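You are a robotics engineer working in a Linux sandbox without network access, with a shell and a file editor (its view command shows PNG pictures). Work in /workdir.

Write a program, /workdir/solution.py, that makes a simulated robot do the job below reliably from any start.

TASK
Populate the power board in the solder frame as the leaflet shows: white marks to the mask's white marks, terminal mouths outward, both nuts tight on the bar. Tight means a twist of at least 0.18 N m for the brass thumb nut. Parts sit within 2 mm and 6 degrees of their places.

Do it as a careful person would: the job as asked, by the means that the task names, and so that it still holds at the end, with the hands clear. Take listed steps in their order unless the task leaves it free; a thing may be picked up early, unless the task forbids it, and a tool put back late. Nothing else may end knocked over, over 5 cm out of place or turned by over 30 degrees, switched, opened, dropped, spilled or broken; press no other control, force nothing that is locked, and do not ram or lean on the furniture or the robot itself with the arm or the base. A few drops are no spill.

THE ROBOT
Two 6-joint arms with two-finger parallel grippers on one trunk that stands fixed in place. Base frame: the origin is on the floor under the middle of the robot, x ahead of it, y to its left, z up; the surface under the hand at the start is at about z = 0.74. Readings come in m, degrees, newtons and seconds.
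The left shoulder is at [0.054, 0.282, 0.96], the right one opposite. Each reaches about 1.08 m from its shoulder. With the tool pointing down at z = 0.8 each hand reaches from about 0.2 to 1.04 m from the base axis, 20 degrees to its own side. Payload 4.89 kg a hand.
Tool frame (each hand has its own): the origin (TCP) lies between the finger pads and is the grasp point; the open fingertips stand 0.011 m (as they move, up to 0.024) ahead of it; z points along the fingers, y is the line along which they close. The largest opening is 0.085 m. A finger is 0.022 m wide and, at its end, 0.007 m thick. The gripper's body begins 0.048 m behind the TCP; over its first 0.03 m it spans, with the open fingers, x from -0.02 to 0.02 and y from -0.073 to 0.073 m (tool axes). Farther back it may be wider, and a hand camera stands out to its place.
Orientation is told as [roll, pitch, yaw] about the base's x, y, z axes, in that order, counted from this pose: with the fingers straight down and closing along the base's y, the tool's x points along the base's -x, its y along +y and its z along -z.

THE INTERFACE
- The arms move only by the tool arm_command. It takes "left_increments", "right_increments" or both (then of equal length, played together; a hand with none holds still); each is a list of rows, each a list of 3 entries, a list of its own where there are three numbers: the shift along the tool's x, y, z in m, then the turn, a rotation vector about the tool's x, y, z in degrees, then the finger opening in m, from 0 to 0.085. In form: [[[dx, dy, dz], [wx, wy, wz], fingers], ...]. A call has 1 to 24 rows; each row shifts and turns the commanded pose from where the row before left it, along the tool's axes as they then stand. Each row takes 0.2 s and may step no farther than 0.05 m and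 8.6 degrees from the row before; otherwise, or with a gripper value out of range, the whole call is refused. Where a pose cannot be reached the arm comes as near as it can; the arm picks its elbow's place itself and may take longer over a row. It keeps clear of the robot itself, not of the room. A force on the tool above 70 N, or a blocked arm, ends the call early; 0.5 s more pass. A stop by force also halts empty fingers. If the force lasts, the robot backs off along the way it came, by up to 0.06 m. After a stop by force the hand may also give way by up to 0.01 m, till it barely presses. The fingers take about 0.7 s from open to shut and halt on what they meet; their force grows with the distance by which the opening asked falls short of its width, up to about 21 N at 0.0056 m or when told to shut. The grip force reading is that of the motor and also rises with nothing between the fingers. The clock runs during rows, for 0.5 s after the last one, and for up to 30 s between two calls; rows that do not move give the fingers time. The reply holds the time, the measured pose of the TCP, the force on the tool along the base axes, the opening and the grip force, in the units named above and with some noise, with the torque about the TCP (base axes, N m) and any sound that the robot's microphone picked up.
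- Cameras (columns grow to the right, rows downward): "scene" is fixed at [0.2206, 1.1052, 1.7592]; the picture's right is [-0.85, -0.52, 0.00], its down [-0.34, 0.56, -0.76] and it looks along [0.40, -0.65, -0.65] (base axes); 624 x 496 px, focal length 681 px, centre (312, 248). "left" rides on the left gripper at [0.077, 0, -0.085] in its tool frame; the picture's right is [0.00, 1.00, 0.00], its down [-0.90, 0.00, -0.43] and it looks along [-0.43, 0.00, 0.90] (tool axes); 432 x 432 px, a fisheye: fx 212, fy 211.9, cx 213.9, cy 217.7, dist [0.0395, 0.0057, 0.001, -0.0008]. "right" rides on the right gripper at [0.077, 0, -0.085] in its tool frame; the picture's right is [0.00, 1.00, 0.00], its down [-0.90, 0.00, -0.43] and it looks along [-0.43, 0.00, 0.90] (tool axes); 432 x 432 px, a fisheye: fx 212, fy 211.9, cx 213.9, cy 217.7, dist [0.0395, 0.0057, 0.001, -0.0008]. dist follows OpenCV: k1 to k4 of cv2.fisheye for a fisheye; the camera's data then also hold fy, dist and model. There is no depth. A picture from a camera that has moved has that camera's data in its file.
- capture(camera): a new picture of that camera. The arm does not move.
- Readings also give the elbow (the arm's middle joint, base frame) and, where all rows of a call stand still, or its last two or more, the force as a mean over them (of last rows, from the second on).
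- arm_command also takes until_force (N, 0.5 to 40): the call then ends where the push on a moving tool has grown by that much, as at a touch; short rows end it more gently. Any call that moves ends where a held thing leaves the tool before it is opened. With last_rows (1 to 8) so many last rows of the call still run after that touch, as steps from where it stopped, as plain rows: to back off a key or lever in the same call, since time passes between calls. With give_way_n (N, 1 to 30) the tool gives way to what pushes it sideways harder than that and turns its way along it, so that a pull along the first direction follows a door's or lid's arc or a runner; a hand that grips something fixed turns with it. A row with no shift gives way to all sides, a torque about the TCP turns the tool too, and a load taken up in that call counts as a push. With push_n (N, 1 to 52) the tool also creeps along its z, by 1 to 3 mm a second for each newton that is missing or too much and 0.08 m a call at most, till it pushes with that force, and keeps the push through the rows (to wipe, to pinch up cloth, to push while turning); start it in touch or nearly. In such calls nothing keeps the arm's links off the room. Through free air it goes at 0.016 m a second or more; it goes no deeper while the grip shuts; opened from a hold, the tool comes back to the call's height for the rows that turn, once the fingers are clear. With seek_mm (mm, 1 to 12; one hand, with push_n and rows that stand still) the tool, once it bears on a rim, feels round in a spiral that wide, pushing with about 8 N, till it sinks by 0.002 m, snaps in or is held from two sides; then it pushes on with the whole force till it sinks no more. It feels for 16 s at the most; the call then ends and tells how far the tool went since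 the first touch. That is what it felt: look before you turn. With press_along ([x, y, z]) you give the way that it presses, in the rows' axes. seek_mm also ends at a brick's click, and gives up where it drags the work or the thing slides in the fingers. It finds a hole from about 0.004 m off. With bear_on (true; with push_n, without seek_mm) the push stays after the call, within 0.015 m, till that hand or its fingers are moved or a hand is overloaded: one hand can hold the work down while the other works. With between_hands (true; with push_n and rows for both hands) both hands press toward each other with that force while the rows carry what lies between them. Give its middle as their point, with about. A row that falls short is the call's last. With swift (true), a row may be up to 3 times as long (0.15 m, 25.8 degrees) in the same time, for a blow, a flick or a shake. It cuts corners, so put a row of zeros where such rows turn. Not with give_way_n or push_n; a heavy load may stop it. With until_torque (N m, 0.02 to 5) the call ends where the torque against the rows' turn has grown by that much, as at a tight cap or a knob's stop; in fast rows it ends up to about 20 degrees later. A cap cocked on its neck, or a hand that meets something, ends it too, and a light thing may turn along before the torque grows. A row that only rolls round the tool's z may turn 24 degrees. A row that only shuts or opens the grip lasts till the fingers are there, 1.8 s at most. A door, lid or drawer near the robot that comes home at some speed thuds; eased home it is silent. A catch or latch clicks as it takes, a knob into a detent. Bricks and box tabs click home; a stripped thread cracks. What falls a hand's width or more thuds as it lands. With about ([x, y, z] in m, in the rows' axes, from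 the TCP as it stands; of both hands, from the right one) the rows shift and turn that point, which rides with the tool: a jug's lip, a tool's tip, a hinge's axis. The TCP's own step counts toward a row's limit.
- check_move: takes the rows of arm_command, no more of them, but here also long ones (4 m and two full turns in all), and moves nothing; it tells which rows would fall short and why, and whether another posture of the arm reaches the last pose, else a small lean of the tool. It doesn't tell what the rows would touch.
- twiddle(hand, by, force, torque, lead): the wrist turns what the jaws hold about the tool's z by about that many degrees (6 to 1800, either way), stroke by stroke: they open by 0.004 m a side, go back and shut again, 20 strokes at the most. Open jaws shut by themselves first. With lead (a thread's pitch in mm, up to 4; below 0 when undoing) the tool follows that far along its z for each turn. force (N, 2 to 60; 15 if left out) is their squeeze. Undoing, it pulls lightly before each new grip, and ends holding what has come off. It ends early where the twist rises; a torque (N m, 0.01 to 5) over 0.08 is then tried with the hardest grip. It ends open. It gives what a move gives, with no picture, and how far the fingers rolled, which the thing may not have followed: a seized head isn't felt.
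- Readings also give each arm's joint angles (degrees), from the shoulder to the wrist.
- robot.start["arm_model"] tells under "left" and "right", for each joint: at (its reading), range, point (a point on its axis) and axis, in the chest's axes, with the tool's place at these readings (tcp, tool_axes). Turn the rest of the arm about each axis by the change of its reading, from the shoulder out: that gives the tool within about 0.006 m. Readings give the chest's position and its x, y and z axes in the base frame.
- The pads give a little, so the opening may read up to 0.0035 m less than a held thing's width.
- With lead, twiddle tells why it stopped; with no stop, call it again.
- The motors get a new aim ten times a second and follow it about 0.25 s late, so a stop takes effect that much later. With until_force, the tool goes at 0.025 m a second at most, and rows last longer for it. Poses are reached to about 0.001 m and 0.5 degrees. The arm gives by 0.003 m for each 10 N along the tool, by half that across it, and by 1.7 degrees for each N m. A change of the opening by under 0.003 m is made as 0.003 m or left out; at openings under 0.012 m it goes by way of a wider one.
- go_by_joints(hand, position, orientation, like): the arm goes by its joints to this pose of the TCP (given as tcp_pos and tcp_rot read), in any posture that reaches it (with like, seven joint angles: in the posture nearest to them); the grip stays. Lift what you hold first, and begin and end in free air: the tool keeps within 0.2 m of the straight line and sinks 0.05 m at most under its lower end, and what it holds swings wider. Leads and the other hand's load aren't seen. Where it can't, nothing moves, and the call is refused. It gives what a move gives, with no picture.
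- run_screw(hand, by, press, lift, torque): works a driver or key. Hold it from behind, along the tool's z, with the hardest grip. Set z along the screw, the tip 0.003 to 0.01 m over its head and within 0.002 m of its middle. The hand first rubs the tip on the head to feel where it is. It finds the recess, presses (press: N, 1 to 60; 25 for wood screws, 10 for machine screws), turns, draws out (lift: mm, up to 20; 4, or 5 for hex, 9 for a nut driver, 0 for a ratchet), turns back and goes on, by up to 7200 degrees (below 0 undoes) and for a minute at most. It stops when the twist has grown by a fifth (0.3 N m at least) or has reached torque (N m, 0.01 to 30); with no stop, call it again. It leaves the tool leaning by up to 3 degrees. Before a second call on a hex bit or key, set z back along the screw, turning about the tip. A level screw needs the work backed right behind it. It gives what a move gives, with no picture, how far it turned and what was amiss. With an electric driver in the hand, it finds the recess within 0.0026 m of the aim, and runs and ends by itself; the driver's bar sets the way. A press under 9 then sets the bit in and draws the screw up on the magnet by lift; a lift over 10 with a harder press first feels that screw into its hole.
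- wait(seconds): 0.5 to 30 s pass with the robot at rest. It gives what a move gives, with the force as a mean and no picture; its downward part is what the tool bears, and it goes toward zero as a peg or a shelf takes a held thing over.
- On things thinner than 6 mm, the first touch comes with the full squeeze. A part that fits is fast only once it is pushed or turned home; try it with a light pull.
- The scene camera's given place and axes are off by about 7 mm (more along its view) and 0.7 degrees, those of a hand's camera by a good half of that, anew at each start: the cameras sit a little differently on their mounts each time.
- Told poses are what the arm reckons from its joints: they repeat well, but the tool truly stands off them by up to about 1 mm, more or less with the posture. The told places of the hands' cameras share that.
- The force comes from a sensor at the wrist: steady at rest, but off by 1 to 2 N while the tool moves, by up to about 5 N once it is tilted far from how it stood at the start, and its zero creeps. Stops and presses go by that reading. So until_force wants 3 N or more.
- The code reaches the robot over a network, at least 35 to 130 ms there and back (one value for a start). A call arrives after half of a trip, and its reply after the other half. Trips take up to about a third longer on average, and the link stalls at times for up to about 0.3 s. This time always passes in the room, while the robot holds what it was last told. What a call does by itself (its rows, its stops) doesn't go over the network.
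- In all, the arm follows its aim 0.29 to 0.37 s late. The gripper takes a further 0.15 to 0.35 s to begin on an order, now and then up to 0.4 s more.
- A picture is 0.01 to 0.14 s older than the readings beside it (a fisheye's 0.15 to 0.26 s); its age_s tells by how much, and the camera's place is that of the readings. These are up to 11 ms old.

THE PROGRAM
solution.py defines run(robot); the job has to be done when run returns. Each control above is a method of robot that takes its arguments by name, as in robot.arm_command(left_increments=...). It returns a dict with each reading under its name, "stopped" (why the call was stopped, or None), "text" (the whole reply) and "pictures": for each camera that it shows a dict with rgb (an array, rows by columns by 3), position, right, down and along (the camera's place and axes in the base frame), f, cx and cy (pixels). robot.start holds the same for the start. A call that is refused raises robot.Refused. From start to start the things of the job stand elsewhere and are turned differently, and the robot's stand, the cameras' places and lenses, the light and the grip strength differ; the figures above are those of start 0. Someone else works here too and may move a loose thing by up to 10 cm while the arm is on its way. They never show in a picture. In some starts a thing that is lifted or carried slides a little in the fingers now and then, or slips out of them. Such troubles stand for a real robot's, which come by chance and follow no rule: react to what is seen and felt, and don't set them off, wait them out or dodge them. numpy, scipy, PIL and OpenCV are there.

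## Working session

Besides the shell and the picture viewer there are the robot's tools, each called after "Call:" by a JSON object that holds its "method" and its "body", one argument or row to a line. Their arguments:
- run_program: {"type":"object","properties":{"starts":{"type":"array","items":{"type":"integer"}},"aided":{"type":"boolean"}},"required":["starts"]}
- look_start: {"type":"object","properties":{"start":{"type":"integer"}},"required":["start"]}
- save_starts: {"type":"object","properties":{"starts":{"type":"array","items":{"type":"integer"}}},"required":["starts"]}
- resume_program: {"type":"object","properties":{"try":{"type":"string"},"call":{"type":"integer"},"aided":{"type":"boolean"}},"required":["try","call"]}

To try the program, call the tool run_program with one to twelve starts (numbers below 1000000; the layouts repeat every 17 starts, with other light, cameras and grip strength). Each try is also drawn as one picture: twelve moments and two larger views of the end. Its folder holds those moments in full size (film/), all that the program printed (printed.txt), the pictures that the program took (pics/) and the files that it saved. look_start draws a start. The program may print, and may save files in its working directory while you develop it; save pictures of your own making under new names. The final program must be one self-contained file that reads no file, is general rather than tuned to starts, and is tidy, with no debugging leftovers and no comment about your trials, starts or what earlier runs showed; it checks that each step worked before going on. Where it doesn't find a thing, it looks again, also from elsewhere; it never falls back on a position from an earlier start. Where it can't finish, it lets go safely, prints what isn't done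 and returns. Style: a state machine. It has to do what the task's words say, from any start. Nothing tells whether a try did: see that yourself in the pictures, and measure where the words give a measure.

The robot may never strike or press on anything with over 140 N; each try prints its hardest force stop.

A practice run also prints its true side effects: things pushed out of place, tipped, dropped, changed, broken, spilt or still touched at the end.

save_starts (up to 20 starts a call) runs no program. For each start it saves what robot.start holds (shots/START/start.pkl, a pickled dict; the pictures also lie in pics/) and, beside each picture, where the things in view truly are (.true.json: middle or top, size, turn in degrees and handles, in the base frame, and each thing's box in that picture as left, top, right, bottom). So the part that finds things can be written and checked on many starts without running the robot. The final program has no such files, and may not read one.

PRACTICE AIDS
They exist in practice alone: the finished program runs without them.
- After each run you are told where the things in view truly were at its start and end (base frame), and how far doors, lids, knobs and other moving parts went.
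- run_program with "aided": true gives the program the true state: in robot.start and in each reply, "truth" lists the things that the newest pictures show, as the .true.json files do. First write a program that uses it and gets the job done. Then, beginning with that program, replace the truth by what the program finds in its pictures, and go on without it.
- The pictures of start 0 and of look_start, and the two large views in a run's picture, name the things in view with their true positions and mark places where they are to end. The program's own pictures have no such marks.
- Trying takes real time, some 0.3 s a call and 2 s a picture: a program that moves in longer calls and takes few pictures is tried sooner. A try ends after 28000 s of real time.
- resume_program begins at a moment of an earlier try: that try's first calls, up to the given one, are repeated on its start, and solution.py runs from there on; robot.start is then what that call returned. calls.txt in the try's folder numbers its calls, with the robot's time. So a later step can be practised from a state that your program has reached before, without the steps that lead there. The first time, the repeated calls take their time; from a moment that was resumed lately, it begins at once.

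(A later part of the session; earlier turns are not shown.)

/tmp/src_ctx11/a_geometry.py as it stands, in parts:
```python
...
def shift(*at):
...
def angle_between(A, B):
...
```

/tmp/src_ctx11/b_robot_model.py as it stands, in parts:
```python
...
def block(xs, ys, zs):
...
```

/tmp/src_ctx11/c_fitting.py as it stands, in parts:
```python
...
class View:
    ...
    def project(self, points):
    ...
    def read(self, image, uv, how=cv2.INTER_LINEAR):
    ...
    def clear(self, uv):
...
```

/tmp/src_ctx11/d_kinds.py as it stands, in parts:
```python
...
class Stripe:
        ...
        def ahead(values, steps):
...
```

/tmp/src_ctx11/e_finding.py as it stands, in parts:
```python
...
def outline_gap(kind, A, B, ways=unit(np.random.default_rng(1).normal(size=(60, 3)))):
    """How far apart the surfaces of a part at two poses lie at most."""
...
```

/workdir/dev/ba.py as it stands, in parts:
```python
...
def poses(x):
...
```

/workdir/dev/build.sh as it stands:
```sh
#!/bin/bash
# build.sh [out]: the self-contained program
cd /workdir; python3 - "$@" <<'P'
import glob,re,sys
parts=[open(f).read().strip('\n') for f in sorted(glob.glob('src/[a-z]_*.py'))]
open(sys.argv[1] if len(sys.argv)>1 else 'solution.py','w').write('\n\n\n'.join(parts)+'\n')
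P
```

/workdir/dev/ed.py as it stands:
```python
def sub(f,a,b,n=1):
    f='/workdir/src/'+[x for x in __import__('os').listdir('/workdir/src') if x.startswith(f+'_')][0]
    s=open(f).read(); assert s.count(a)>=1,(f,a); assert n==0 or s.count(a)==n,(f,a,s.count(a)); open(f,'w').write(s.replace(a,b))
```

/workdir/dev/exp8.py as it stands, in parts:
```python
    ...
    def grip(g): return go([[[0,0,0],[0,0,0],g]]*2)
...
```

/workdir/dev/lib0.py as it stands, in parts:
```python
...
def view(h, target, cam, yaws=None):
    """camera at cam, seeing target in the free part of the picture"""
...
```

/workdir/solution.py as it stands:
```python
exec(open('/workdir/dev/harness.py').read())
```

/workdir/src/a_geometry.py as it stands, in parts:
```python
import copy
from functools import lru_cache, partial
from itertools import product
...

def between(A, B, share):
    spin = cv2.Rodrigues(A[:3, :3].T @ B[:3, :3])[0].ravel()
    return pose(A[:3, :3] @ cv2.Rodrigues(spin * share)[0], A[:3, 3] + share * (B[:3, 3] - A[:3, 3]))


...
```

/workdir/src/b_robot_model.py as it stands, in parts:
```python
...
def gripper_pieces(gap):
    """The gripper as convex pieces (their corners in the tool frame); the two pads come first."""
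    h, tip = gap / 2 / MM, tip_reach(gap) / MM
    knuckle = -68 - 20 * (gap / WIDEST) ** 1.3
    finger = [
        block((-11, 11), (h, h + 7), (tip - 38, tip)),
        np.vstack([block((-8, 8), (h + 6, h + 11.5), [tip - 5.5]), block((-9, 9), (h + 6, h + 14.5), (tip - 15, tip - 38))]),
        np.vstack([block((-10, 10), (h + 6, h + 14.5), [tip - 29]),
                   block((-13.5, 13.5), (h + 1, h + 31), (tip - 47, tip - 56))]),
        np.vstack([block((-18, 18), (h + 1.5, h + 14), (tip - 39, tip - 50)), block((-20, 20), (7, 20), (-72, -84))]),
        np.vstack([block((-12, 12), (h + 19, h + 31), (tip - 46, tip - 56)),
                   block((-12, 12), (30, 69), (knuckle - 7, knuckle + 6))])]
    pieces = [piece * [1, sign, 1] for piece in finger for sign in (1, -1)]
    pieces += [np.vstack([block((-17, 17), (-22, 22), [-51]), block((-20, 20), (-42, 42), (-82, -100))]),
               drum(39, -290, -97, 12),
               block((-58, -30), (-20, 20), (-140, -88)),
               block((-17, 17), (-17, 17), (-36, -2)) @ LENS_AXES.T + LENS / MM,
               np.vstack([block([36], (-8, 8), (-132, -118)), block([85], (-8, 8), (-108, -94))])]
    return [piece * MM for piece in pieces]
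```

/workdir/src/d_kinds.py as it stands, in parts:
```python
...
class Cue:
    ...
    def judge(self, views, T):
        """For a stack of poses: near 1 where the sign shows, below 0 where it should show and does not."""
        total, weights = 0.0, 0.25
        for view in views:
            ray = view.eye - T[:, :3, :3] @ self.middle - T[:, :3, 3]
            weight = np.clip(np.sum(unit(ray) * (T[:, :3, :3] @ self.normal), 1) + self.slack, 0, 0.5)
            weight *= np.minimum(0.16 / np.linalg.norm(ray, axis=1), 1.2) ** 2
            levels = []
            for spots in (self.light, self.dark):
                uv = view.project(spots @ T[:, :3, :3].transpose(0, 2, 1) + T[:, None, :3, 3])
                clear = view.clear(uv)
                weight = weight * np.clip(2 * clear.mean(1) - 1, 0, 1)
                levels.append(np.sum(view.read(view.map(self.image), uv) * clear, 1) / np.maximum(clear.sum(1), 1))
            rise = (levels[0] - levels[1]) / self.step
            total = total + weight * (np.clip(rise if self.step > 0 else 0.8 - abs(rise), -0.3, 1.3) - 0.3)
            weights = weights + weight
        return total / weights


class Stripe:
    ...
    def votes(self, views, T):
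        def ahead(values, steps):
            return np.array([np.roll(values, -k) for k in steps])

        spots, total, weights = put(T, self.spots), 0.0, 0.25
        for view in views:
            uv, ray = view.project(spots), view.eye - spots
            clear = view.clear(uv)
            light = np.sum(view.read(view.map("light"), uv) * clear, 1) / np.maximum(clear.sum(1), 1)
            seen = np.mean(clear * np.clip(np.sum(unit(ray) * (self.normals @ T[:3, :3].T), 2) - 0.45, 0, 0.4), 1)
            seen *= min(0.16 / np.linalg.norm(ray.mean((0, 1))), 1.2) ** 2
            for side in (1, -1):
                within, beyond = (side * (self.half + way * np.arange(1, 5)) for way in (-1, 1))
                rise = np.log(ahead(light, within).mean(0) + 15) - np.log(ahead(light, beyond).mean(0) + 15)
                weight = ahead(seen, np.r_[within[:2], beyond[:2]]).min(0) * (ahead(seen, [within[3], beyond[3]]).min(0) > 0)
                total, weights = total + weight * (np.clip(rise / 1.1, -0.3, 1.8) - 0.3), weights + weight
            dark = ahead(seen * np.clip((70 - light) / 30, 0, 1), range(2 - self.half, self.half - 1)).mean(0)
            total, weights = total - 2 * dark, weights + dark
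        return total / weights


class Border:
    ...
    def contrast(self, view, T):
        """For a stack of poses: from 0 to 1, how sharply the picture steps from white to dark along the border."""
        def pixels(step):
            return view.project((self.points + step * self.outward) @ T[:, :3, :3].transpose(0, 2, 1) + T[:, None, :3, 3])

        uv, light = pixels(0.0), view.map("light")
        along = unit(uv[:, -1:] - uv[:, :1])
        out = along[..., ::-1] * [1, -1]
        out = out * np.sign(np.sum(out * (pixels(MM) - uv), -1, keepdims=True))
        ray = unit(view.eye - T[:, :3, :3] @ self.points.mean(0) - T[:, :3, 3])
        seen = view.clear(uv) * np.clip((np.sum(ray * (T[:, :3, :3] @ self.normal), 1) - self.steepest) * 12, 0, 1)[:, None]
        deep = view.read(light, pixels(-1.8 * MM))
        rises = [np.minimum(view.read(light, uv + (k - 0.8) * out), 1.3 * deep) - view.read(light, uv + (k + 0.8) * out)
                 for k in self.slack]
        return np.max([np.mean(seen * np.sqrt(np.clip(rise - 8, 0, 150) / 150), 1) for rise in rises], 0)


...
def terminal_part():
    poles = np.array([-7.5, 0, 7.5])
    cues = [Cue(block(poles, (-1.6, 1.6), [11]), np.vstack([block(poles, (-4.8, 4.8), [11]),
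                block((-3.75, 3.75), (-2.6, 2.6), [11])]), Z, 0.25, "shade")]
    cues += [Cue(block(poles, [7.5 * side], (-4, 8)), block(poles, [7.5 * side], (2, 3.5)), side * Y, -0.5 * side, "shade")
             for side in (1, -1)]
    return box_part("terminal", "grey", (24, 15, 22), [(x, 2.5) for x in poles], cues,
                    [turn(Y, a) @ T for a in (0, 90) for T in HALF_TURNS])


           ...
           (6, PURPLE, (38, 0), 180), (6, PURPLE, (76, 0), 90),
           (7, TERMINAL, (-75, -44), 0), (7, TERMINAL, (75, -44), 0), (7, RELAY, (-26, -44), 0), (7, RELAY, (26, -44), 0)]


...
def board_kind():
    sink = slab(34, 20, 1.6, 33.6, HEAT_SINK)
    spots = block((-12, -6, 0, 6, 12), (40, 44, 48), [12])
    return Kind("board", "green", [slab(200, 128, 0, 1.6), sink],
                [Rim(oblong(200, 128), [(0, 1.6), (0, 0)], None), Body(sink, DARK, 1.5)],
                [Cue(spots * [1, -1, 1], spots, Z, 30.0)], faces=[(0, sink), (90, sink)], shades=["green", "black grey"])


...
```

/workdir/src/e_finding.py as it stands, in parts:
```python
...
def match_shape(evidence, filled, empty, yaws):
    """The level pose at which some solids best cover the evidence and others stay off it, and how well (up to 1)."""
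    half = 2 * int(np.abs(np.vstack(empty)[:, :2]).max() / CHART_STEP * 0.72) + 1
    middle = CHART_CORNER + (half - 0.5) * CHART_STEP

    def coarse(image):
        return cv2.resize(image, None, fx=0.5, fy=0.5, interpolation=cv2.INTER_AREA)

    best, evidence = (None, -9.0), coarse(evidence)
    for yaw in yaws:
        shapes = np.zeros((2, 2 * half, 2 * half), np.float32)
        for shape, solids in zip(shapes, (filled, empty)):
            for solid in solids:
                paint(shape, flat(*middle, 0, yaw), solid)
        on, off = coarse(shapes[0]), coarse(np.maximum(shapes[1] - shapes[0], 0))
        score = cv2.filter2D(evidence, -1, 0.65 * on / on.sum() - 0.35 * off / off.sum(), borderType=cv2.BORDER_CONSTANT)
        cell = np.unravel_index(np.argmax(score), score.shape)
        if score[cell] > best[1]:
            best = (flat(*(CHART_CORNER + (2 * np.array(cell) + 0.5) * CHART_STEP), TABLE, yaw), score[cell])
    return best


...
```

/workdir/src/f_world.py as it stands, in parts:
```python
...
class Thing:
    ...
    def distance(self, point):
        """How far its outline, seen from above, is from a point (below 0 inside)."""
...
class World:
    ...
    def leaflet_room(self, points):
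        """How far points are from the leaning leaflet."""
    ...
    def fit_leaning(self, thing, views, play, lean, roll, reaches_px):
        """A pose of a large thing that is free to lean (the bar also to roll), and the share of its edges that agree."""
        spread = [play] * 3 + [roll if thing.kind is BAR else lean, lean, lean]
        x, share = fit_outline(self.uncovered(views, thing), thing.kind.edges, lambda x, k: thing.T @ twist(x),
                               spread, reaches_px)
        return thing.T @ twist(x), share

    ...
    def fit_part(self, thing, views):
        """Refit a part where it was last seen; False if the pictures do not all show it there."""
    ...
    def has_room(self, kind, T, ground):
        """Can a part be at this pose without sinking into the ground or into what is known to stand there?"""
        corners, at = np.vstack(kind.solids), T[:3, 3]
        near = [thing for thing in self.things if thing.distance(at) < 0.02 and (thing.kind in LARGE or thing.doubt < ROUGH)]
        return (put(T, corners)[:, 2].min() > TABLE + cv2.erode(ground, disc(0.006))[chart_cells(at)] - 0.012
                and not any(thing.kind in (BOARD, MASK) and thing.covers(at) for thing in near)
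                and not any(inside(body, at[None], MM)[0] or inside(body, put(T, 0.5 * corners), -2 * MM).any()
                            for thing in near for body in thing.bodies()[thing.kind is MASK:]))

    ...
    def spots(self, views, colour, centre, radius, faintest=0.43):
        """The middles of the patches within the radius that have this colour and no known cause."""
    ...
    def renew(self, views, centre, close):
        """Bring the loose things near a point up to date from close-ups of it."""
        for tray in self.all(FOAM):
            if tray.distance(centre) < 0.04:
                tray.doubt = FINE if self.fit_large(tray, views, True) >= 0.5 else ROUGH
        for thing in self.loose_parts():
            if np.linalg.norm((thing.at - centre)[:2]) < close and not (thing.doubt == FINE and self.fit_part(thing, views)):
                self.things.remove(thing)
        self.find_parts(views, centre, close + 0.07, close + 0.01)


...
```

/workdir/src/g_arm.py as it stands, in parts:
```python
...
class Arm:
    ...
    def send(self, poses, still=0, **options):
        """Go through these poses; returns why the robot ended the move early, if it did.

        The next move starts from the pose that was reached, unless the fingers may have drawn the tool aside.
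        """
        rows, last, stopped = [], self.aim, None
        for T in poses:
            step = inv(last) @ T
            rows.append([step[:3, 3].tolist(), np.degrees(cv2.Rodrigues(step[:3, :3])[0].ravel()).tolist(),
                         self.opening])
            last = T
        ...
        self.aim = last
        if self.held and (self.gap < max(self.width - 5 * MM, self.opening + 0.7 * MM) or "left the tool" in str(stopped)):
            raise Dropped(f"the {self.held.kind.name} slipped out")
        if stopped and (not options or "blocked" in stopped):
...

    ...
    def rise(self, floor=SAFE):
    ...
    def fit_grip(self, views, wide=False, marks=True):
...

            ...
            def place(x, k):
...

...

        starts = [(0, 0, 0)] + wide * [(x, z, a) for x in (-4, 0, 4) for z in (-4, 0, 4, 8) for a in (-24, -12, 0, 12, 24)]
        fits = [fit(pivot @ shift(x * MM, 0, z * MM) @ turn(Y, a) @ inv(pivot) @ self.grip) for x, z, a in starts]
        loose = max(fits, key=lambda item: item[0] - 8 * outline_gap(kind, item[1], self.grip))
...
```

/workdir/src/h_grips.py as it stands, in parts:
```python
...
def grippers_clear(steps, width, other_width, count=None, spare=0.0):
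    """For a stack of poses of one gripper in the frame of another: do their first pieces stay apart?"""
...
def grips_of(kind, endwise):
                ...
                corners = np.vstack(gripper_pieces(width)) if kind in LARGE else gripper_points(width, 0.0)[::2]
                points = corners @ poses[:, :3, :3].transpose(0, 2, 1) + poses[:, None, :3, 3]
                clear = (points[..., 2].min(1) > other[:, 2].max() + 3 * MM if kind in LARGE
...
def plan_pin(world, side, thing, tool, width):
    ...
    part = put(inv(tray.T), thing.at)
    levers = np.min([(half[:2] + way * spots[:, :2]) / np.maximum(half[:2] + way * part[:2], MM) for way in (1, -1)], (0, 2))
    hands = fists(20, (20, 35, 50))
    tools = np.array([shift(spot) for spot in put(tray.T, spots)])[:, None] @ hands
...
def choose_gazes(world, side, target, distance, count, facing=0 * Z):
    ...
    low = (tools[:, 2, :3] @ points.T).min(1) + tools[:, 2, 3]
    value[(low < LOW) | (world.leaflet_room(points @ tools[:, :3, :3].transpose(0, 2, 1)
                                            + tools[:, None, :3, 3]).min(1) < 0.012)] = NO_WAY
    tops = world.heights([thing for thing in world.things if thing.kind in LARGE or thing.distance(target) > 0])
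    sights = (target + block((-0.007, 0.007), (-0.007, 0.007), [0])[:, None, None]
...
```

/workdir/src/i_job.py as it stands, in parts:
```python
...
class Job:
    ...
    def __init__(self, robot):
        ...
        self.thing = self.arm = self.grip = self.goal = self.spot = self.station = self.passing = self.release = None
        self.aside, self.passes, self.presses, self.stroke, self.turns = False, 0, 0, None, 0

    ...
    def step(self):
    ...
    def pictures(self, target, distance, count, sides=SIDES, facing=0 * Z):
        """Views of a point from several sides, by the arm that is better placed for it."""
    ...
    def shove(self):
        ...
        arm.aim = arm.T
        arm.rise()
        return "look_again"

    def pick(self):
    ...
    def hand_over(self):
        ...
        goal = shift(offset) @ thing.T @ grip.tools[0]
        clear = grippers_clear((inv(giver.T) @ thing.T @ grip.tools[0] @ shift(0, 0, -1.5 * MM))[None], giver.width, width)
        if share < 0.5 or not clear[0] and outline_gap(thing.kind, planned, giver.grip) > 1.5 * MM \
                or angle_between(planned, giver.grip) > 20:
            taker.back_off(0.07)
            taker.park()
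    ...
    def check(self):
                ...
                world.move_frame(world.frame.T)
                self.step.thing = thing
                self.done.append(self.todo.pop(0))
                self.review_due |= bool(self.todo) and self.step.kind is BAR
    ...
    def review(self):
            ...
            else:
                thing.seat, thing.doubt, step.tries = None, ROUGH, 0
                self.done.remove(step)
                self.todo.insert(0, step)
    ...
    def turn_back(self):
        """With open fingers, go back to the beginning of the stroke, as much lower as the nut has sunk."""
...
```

```bash
cd /workdir && cp -r src /tmp/src_ctx12a && cat > /tmp/e3.py <<'EOF'
exec(open('/workdir/dev/ed.py').read())
sub('a','''import copy
from functools''','''"""Populates the power board in the solder frame as its leaflet shows, with two arms and their hand cameras.

Things are found by their colours and then by fitting their outlines, and their marks, to close-up pictures.
A state machine (Job) takes each thing of the leaflet's steps along this path:

    choose > look > plan > pick > lift > carry > (hand_over) > put_in > check
    and for a nut:  put_in > take_nut > run_down > tighten > check

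The other states clear the way, re-grip, and look again for what has moved, slipped or not gone home.
"""

import copy
from functools''')
sub('a','''def between(A, B, share):''','''def put_each(poses, points):
    """The points, carried by each pose of a stack."""
    return points @ poses[:, :3, :3].transpose(0, 2, 1) + poses[:, None, :3, 3]


def between(A, B, share):''')
sub('b','''        np.vstack([block((-8, 8), (h + 6, h + 11.5), [tip - 5.5]), block((-9, 9), (h + 6, h + 14.5), (tip - 15, tip - 38))]),
''','''        np.vstack([block((-8, 8), (h + 6, h + 11.5), [tip - 5.5]),
                   block((-9, 9), (h + 6, h + 14.5), (tip - 15, tip - 38))]),
''')
sub('d','''view.project(spots @ T[:, :3, :3].transpose(0, 2, 1) + T[:, None, :3, 3])''','''view.project(put_each(T, spots))''')
sub('d','''                weight = ahead(seen, np.r_[within[:2], beyond[:2]]).min(0) * (ahead(seen, [within[3], beyond[3]]).min(0) > 0)
''','''                weight = ahead(seen, np.r_[within[:2], beyond[:2]]).min(0)
                weight *= ahead(seen, [within[3], beyond[3]]).min(0) > 0
''')
sub('d','''view.project((self.points + step * self.outward) @ T[:, :3, :3].transpose(0, 2, 1) + T[:, None, :3, 3])''','''view.project(put_each(T, self.points + step * self.outward))''')
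sub('d','''        seen = view.clear(uv) * np.clip((np.sum(ray * (T[:, :3, :3] @ self.normal), 1) - self.steepest) * 12, 0, 1)[:, None]
''','''        facing = np.sum(ray * (T[:, :3, :3] @ self.normal), 1)
        seen = view.clear(uv) * np.clip((facing - self.steepest) * 12, 0, 1)[:, None]
''')
sub('d','''    cues += [Cue(block(poles, [7.5 * side], (-4, 8)), block(poles, [7.5 * side], (2, 3.5)), side * Y, -0.5 * side, "shade")
             for side in (1, -1)]''','''    cues += [Cue(block(poles, [7.5 * s], (-4, 8)), block(poles, [7.5 * s], (2, 3.5)), s * Y, -0.5 * s, "shade")
             for s in (1, -1)]''')
sub('d','''(7, TERMINAL, (75, -44), 0), (7, RELAY''','''(7, TERMINAL, (75, -44), 0),
           (7, RELAY''')
sub('d','''Z, 30.0)], faces=[(0, sink), (90, sink)], shades=["green", "black grey"])''','''Z, 30.0)], faces=[(0, sink), (90, sink)],
                shades=["green", "black grey"])''')
sub('e','''        score = cv2.filter2D(evidence, -1, 0.65 * on / on.sum() - 0.35 * off / off.sum(), borderType=cv2.BORDER_CONSTANT)
''','''        kernel = 0.65 * on / on.sum() - 0.35 * off / off.sum()
        score = cv2.filter2D(evidence, -1, kernel, borderType=cv2.BORDER_CONSTANT)
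''')
sub('f','''"""A pose of a large thing that is free to lean (the bar also to roll), and the share of its edges that agree."""''','''"""A pose of a large thing that may lean (the bar also roll), and the share of its edges that agree."""''')
sub('f','''        near = [thing for thing in self.things if thing.distance(at) < 0.02 and (thing.kind in LARGE or thing.doubt < ROUGH)]
''','''        near = [thing for thing in self.things
                if thing.distance(at) < 0.02 and (thing.kind in LARGE or thing.doubt < ROUGH)]
''')
sub('f','''            if np.linalg.norm((thing.at - centre)[:2]) < close and not (thing.doubt == FINE and self.fit_part(thing, views)):
''','''            shown = np.linalg.norm((thing.at - centre)[:2]) < close
            if shown and not (thing.doubt == FINE and self.fit_part(thing, views)):
''')
sub('g','''        if self.held and (self.gap < max(self.width - 5 * MM, self.opening + 0.7 * MM) or "left the tool" in str(stopped)):
''','''        empty = self.gap < max(self.width - 5 * MM, self.opening + 0.7 * MM) or "left the tool" in str(stopped)
        if self.held and empty:
''')
sub('g','''        starts = [(0, 0, 0)] + wide * [(x, z, a) for x in (-4, 0, 4) for z in (-4, 0, 4, 8) for a in (-24, -12, 0, 12, 24)]
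''','''        starts = [(0, 0, 0)] + wide * list(product((-4, 0, 4), (-4, 0, 4, 8), (-24, -12, 0, 12, 24)))
''')
sub('h','''    levers = np.min([(half[:2] + way * spots[:, :2]) / np.maximum(half[:2] + way * part[:2], MM) for way in (1, -1)], (0, 2))
''','''    levers = np.min([(half + way * spots) / np.maximum(half + way * part, MM) for way in (1, -1)], 0)[:, :2].min(1)
''')
sub('h','''corners @ poses[:, :3, :3].transpose(0, 2, 1) + poses[:, None, :3, 3]''','''put_each(poses, corners)''')
sub('h','''    value[(low < LOW) | (world.leaflet_room(points @ tools[:, :3, :3].transpose(0, 2, 1)
                                            + tools[:, None, :3, 3]).min(1) < 0.012)] = NO_WAY
''','''    value[(low < LOW) | (world.leaflet_room(put_each(tools, points)).min(1) < 0.012)] = NO_WAY
''')
sub('i','''        clear = grippers_clear((inv(giver.T) @ thing.T @ grip.tools[0] @ shift(0, 0, -1.5 * MM))[None], giver.width, width)
        if share < 0.5 or not clear[0] and outline_gap(thing.kind, planned, giver.grip) > 1.5 * MM \\
                or angle_between(planned, giver.grip) > 20:
''','''        clear = grippers_clear(inv(giver.T) @ thing.T @ grip.tools @ shift(0, 0, -1.5 * MM), giver.width, width)[0]
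        slid = outline_gap(thing.kind, planned, giver.grip) > 1.5 * MM
        if share < 0.5 or slid and not clear or angle_between(planned, giver.grip) > 20:
''')
sub('i','self.presses','self.misses',0)
sub('i','''                self.step.thing = thing
''','''                print(f"Step {self.step.stage}: the {kind.name} is in its place.")
                self.step.thing = thing
''')
sub('i','''            arm.rise()
            return "check"
        self.turn_back()''','''            print(f"The nut holds a twist of {twists[-1]:.2f} N m after {self.turns:.1f} turns.")
            arm.rise()
            return "check"
        self.turn_back()''')
sub('i','''                thing.seat, thing.doubt, step.tries = None, ROUGH, 0
''','''                print(f"Step {step.stage}: the {step.kind.name} has left its place.")
                thing.seat, thing.doubt, step.tries = None, ROUGH, 0
''')
EOF
python3 /tmp/e3.py; awk 'length>120 {print FILENAME":"FNR": "$0}' src/*.py; sh dev/build.sh /tmp/full.py; python3 - <<'EOF'
import ast,collections,re
s=open('/tmp/full.py').read(); t=ast.parse(s)
names=collections.Counter(re.findall(r'[A-Za-z_]\w*',s))
defs=[n.name for n in ast.walk(t) if isinstance(n,(ast.FunctionDef,ast.ClassDef))]+[n.id for a in t.body if isinstance(a,ast.Assign) for n in ast.walk(a) if isinstance(n,ast.Name) and isinstance(n.ctx,ast.Store)]
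print('unused',[d for d in defs if names[d]<2]); print(len(s.split('\n')))
# unused locals / args
for f in ast.walk(t):
    if isinstance(f,ast.FunctionDef):
        st={n.id for n in ast.walk(f) if isinstance(n,ast.Name) and isinstance(n.ctx,ast.Store)}|{a.arg for a in f.args.args}
        ld={n.id for n in ast.walk(f) if isinstance(n,ast.Name) and isinstance(n.ctx,ast.Load)}
        if st-ld-{'_','self'}: print(f.name,st-ld-{'_','self'})
EOF
```

```text
unused ['wrap', '__getitem__']
2691
```

```bash
cd /workdir; ls; wc -l src/*.py; cat dev/cfg.py; cat dev/base.py; cat dev/harness.py; cat dev/build.sh
```

```text
dev
pics
runs
shots
solution.py
src
start0
v
   101 src/a_geometry.py
    79 src/b_robot_model.py
   251 src/c_fitting.py
   276 src/d_kinds.py
   249 src/e_finding.py
   377 src/f_world.py
   238 src/g_arm.py
   439 src/h_grips.py
   680 src/i_job.py
  2690 total
CROPS=True
SKIP=8
RESUME=('041_start62',302,'pick')
def TWEAK(j,G):
    j.done=[]; j.review_due=False
    for s in j.todo: s.thing=None
    for s in G['leaflet_steps']()[:17-len(j.todo)]:
        s.thing=min((t for t in j.world.things if t.seat is not None and t.kind is s.kind),key=lambda t:G['apart'](t.seat,s.seat)); j.done.append(s)
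    j.review_due=True
STOP=lambda j,name,rob: j.setbacks>8 or len(j.todo)<=8 and name=='look'
import glob, pickle, sys, json, time
for _f in sorted(glob.glob('/workdir/src/[a-y]_*.py')): exec(compile(open(_f).read(), _f, 'exec'))
np.set_printoptions(precision=3,suppress=True,linewidth=170)
def save(p, im): cv2.imwrite(p, np.ascontiguousarray(np.clip(im,0,255).astype(np.uint8)[:, :, ::-1]))
def tile(ims, n):
    ims=[np.clip(i,0,255).astype(np.uint8) for i in ims]
    h=max(i.shape[0] for i in ims); w=max(i.shape[1] for i in ims)
    ims=[np.pad(i,((0,h-i.shape[0]),(0,w-i.shape[1]),(0,0))) for i in ims]
    while len(ims)%n: ims.append(np.zeros_like(ims[0]))
    return np.vstack([np.hstack(ims[i:i+n]) for i in range(0,len(ims),n)])
def ortho(v,T,w,h,res):
    u,vv=np.meshgrid((np.arange(w)-(w-1)/2)*res,-(np.arange(h)-(h-1)/2)*res)
    return v.read(v.rgb,v.project(put(T,np.stack([u,vv,0*u],-1))),cv2.INTER_CUBIC)
def zoom(v,at,size=0.06,n=300,things=(),marks=(),free=False,text=None):
    """virtual pinhole crop; things = [(T,pieces)]"""
    at=np.array(at,float); a=unit(at-v.eye); up=Z if abs(a[2])<0.97 else X
    ex=unit(np.cross(a,up)); ey=np.cross(a,ex); res=size/n
    u,w=np.meshgrid((np.arange(n)-(n-1)/2)*res,(np.arange(n)-(n-1)/2)*res)
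    uv=v.project(at+u[...,None]*ex+w[...,None]*ey); im=v.read(v.rgb,uv,cv2.INTER_CUBIC)
    if free: im[~v.clear(uv)]=im[~v.clear(uv)]*0.7+[0,0,70]
    im=np.clip(im,0,255).astype(np.uint8).copy(); D=np.linalg.norm(at-v.eye)
    def px(P): q=P-v.eye; return np.c_[q@ex,q@ey]/(q@a)[:,None]*D/res+(n-1)/2
    for T,pcs in things:
        for p in pcs:
            for q in px(put(T,p.edges(put(inv(T),v.eye))[0])): cv2.circle(im,(int(q[0]*8),int(q[1]*8)),5,(0,255,0),-1,cv2.LINE_AA,3)
    if len(marks):
        for q in px(np.array(marks)): cv2.circle(im,(int(q[0]*8),int(q[1]*8)),16,(255,0,255),1,cv2.LINE_AA,3)
    if text: cv2.putText(im,text,(3,12),0,0.4,(255,255,0),1,cv2.LINE_AA)
    return im
def own(c,he,gap=0.085,margin=2):
    v=View(c,he); tool=v.told@inv(pose(LENS_AXES,LENS))
    return v.without([put(tool,p) for p in gripper_pieces(gap)[:11]],margin)
Border.edges=lambda s,eye:(s.points[:16*(unit(eye-s.points[8])@s.normal>.2)],)
# dev harness: records replies, logs states, snapshots the job. MODE in /workdir/dev/cfg.py
import io, os, builtins, traceback, zlib
exec(open('/workdir/dev/base.py').read())
CFG={}; exec(open('/workdir/dev/cfg.py').read(),CFG)
KINDS={k.name:k for k in list(PARTS)+list(LARGE)}
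CLS=dict(Job=Job,Arm=Arm,World=World,Thing=Thing,Step=Step,Grips=Grips,View=View)
def _mk(n): return CLS[n].__new__(CLS[n])
class Pk(pickle.Pickler):
    def persistent_id(s,o):
        if isinstance(o,Kind): return ('kind',o.name)
        if isinstance(o,Rec): return ('robot',)
        if isinstance(o,type) and o.__name__ in CLS: return ('cls',o.__name__)
        if o is _mk: return ('mk',)
    def reducer_override(s,o):
        if type(o).__name__ in CLS and not isinstance(o,type): return _mk,(type(o).__name__,),o.__dict__
        return NotImplemented
def dumps(o): b=io.BytesIO(); Pk(b).dump(o); return zlib.compress(b.getvalue(),1)
def loads(b,robot):
    u=pickle.Unpickler(io.BytesIO(zlib.decompress(b))); u.persistent_load=lambda p: KINDS[p[1]] if p[0]=='kind' else robot if p[0]=='robot' else _mk if p[0]=='mk' else CLS[p[1]]
    return u.load()
class Stop(BaseException): pass
class Refused_(Exception): pass
class Rec:
    def __init__(s,robot,n=0,replay=None):
        s.r,s.n,s.replay=robot,n,replay; s.clock=(robot.start['clock'] if robot else 0); s.truth={}
        s.start=robot.start if robot else replay[0][2]; s.Refused=robot.Refused if robot else Refused_
        s.f=open('calls.pkl','wb') if robot else None
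        if robot: s.keep('start',{},s.start)
    def keep(s,name,kw,r):
        r=dict(r); r['pictures']={k:dict(p,rgb=cv2.imencode('.png',np.ascontiguousarray(p['rgb']))[1]) for k,p in (r.get('pictures') or {}).items() if name=='capture'}
        pickle.dump((s.n,name,kw,r),s.f); s.f.flush()
    def call(s,name,kw):
        if s.replay:
            if s.n+1 not in s.replay or s.replay[s.n+1][0]!=name: raise Stop('diverged at %d'%(s.n+1))
            s.n+=1; r=dict(s.replay[s.n][2]); r['pictures']={k:dict(p,rgb=cv2.imdecode(p['rgb'],1)) for k,p in r['pictures'].items()}
        else:
            r=getattr(s.r,name)(**kw); s.n+=1; s.keep(name,kw,r)
        s.clock=r.get('clock',s.clock); s.last=r
        if name=='capture' and r.get('truth'): s.truth=r['truth']
        side=[k[:-11] for k in kw if k.endswith('_increments')]
        snd=[l for l in r['text'].split('\n') if 'sound' in l.lower() or 'hear' in l.lower() or 'microph' in l.lower()]
        if side and (r['stopped'] or snd): log('    #%d %s %s F%s %s %s'%(s.n,side[0],{k:v for k,v in kw.items() if 'incr' not in k and k!='press_along'},r[side[0]+'_contact_force'],(r['stopped'] or '')[:170].replace('stopped in ',''),snd or ''))
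        return r
    def __getattr__(s,name):
        if name.startswith('__'): raise AttributeError(name)
        return lambda **kw: s.call(name,kw)
LOG=[None]; _print=builtins.print
def log(*a): _print(*a,file=LOG[0],flush=True)
print=log
def mm(v): return (np.array(v)*1000).round(1)
def six(T): return np.r_[T[:3,3]*1000,np.degrees(cv2.Rodrigues(T[:3,:3])[0].ravel())].round(1)
def tilt(T): return round(float(np.degrees(np.arccos(np.clip(abs(T[2,2]),0,1)))))
def show(t): return '%s@%s z%s x%s m%.2f s%.1f'%(t.kind.name,mm(t.at).round(),t.T[:3,2].round(2),t.T[:3,0].round(2),t.merit,t.sureness)
CROPS=[]
def hook(cls,name,after):
    f=getattr(cls,name)
    def g(self,*a,**k):
        pre=copy.copy(getattr(a[0],'T',None)) if a and isinstance(a[0],Thing) else copy.copy(getattr(self,'grip',None))
        r=f(self,*a,**k); after(self,a,r,pre); return r
    setattr(cls,name,g)
def crop(views,T,kind,text,tools=None):
    if CFG.get('CROPS'):
        for i,v in enumerate(views):
            P=T if tools is None else tools[i]
            CROPS.append(zoom(v,P[:3,3],.065 if kind in PARTS else .3,CFG.get('SIZE',200),[(P,kind.edges+kind.borders)],put(P,[[-.008,0,kind.top]]),True,text))
def h_grip(a,args,r,pre):
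    d=a.grip@inv(pre); log('    fit_grip',a.side,len(args[0]),'share %.2f'%r[0],'move',mm(a.grip[:3,3]-pre[:3,3]),six(d)[3:],'off',mm(r[1]),'gap',mm(a.gap))
    crop(args[0],None,a.held.kind,'grip #%d %.2f'%(a.robot.n,r[0]),[v.tool@a.grip if v.arm is a else shift(r[1])@a.held.T for v in args[0]])
hook(Arm,'fit_grip',h_grip)
hook(Arm,'feel',lambda a,args,r,pre: log('    feel short %.1f'%(r*1000),*args[1:]))
hook(Arm,'shut',lambda a,args,r,pre: log('    shut',r,'gap',mm(a.gap),'width',mm(args[1]),'F',a.force))
hook(World,'confirm',lambda w,a,r,pre:(log('    confirm',r,mm(a[0].at-pre[:3,3])),crop([a[1]],a[0].T,a[0].kind,'confirm %s'%r)))
hook(World,'misplacement',lambda w,a,r,pre:(log('    sits',len(a[2]),r and '%.1fmm %.1fdeg'%(r[0]*1000,r[1]),six(a[0].T@inv(w.frame.T@a[1]))[3:],mm(a[0].at-(w.frame.T@a[1])[:3,3]),'s%.2f'%a[0].sureness),crop(a[2],a[0].T,a[0].kind,'sits')))
def h_truth(w,a,r,pre):
    tr=ROB[0].truth if ROB[0] else None
    if tr and a[0].kind in PARTS:
        t=min(tr,key=lambda t:np.linalg.norm(np.array(t['centre'])[:2]-a[0].at[:2])); g=w.frame.T@a[1]
        log('    TRUE',t['name'],mm(np.array(t['centre'])-g[:3,3]),'yaw-goal %.1f'%wrap(t['yaw']-yaw_of(g)),'tilt',t['tilt'])
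ROB=[None]
hook(World,'misplacement',h_truth)
hook(World,'fit_large',lambda w,a,r,pre: log('    fit_large',a[0].kind.name,len(a[1]),'%.2f'%r,mm(a[0].at-pre[:3,3]),'yaw %.2f'%wrap(yaw_of(a[0].T)-yaw_of(pre))))
hook(World,'identify',lambda w,a,r,pre:(log('    identify',a[0],mm(a[1][:2]),r and show(r)),r and a[3]==FINE and crop(views_of(a[1],a[2]),r.T,r.kind,'id %.2f s%.1f'%(r.merit,r.sureness))))
hook(Job,'seat',lambda j,a,r,pre: log('    seat',r,'off',mm((j.arm.T-a[0])[:3,3]),'F',j.arm.force,'tilt',tilt(j.arm.T)))
hook(Job,'plan',lambda j,a,r,pre: r=='pick' and log('    plan',j.arm.side,'tilt',tilt(j.thing.T@j.grip.tools[0]),'w',mm(j.grip.widths),'merit',j.grip.merits.round(2),'spot',None if j.spot is None else mm(j.spot[:3,3])))
hook(Job,'calibrate',lambda j,a,r,pre: log('    mounts',*[(six(x.mount),x.cast) for x in j.arms.values()],'leaflet',mm(j.world.leaflet[:3,3]),'station',j.station,*['\n      '+show(t) for t in j.world.things if t.kind in LARGE]))
STATES='calibrate review survey find_frame choose look plan shove pick draw_out look_again carry inspect hand_over put_in check straighten put_aside set_down take_nut tighten find_dropped recover finish'.split()+CFG.get('MORE',[])
SNAP=[None]; COUNT={}
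def wrap_state(name):
    f=getattr(Job,name)
    def g(j):
        rob=j.arms['left'].robot; COUNT[name]=COUNT.get(name,0)+1
        if SNAP[0]: pickle.dump((rob.n,name,dumps(j)),SNAP[0]); SNAP[0].flush()
        ROB[0]=rob
        if name=='choose' and CFG.get('FIRST'): CFG['FIRST'](j,globals())
        if CFG.get('STOP') and CFG['STOP'](j,name,rob): raise Stop('stop rule')
        if CFG.get('SKIP') and name in('choose','look','look_again') and j.todo and j.step.tries>CFG['SKIP'] and not any(a.held for a in j.arms.values()):
            log('STOP SKIPPED',j.step.kind.name)
            if j.step.kind in LARGE: raise Stop('stuck')
            j.todo.pop(0); j.surveys=1; return 'choose'
        log('#%d t%.0f %s %s%s'%(rob.n,rob.clock,name.upper(),j.thing.kind.name if j.thing and name!='choose' else j.todo and j.step.kind.name,' (aside)'*j.aside))
        return f(j)
    setattr(Job,name,g)
for _n in STATES: wrap_state(_n)
def stream(p):
    f=open(p,'rb')
    while True:
        try: yield pickle.load(f)
        except EOFError: return
def snapshot(rundir,n,robot,state=None):
    return loads([b for k,s,b in stream(f'/workdir/runs/{rundir}/snaps.pkl') if k==n and state in(None,s)][0],robot)
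def drive(j):
    try: j.run()
    except Stop as e: log('STOP',e)
    except Exception: log(traceback.format_exc()); _print(traceback.format_exc()[-700:])
def run(robot):
    LOG[0]=open('log.txt','w'); SNAP[0]=open('snaps.pkl','wb'); t0=time.time(); c0=time.process_time()
    if robot.start['clock']>0.5:
        d,n,*s=CFG['RESUME']; rec=Rec(robot,n); j=snapshot(d,n,rec,*s)
        if CFG.get('TWEAK'): CFG['TWEAK'](j,globals())
    else: rec=Rec(robot); j=Job(rec)
    drive(j)
    if CROPS: pickle.dump([cv2.imencode('.png',c)[1] for c in CROPS],open('crops.pkl','wb'))
    _print('left',[s.kind.name for s in j.todo],'setbacks',j.setbacks,{k:v for k,v in COUNT.items() if k in('survey','find_frame','look_again','inspect','hand_over','put_aside','find_dropped','straighten','set_down')},'real %.0f cpu %.0f'%(time.time()-t0,time.process_time()-c0))
def replay(rundir,n=0,state=None):
    calls={k:(name,kw,r) for k,name,kw,r in stream(f'/workdir/runs/{rundir}/calls.pkl')}; calls[0]=calls[min(calls)]
    rec=Rec(None,n,calls); return snapshot(rundir,n,rec,state)
_sp=Arm.spin
def _spin(a,poses,**o):
    M=a.torque[2]; r=_sp(a,poses,**o)
    if a.opening==0: log('    spin',len(poses),o.get('until_torque'),'stop' if r else '-','gap',mm(a.gap),'F',a.force,'Mz %.2f'%(a.torque[2]-M),'z %.1f'%(a.T[2,3]*1000),'tilt',tilt(a.T))
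    return r
Arm.spin=_spin
Grips.rake=0.0

_ta=Arm.torque_about; TW=[]
def _tq(a,p):
    r=_ta(a,p); TW.append(r)
    if len(TW)==11: log('    twists',(TW-np.linspace(TW[0],TW[-1],11)).round(2),'idle %.2f %.2f'%(TW[0],TW[-1])); TW.clear()
    return r
Arm.torque_about=_tq
hook(World,'fit_leaning',lambda w,a,r,pre: log('    fit_leaning sits',a[0].kind.name,'%.2f'%r[1]))

# practice only: let go of the held thing in mid-carry, to exercise the recovery
_send=Arm.send; DROPPED=[]; JOB=[None]
_jr=Job.run
def _run(j): JOB[0]=j; _jr(j)
Job.run=_run
def _drop_send(a,poses,still=0,**o):
    j=JOB[0]; p=CFG.get('DROP',{}).get(a.held.kind.name,CFG.get('DROP',{}).get('parts',0) if a.held.kind in PARTS else 0) if a.held else 0
    if p and j and not o and len(poses)>CFG.get('ROWS',6) and not a.partner.held and DROPPED.count(len(j.todo))<CFG.get('TIMES',1) and j.state in('put_in','put_aside','hand_over','inspect'):
        rng=np.random.default_rng([a.robot.n,int(abs(a.world.frame.at[1])*1e2),CFG.get('SEED',0)])
        if rng.random()<p:
            DROPPED.append(len(j.todo)); k=int(rng.integers(0,max(min(len(poses),22)-2,1))); rows=[]; last=a.aim
            for i,T in enumerate(poses[:k+3]):
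                s=inv(last)@T; last=T
                rows.append([s[:3,3].tolist(),np.degrees(cv2.Rodrigues(s[:3,:3])[0].ravel()).tolist(),0.0 if i<k else a.width+.012])
            a.robot.arm_command(**{a.side+'_increments':rows})
            a.note(a.robot.arm_command(**{a.side+'_increments':[[[0.]*3,[0.]*3,0.0]]*3})); a.aim=a.T
            log('    INJECTED drop at',mm(a.held.at).round(),'gap',mm(a.gap))
            if a.gap<a.width-5*MM: raise Dropped('the %s slipped out'%a.held.kind.name)
            return a.follow([poses[-1]],still=still)
    return _send(a,poses,still,**o)
Arm.send=_drop_send
def h_dropped(j,a,r,pre):
    tr=j.arms['left'].robot.truth
    for t in tr or []:
        if j.thing.kind.name.split()[0] in t['name'].split(): log('    TRUE now',t['name'],mm(t['centre']),t['yaw'],t['tilt'])
hook(Job,'find_dropped',h_dropped)
Thing.tray=None
#!/bin/bash
# build.sh [out]: the self-contained program
cd /workdir; python3 - "$@" <<'P'
import glob,re,sys
parts=[open(f).read().strip('\n') for f in sorted(glob.glob('src/[a-z]_*.py'))]
open(sys.argv[1] if len(sys.argv)>1 else 'solution.py','w').write('\n\n\n'.join(parts)+'\n')
P
```

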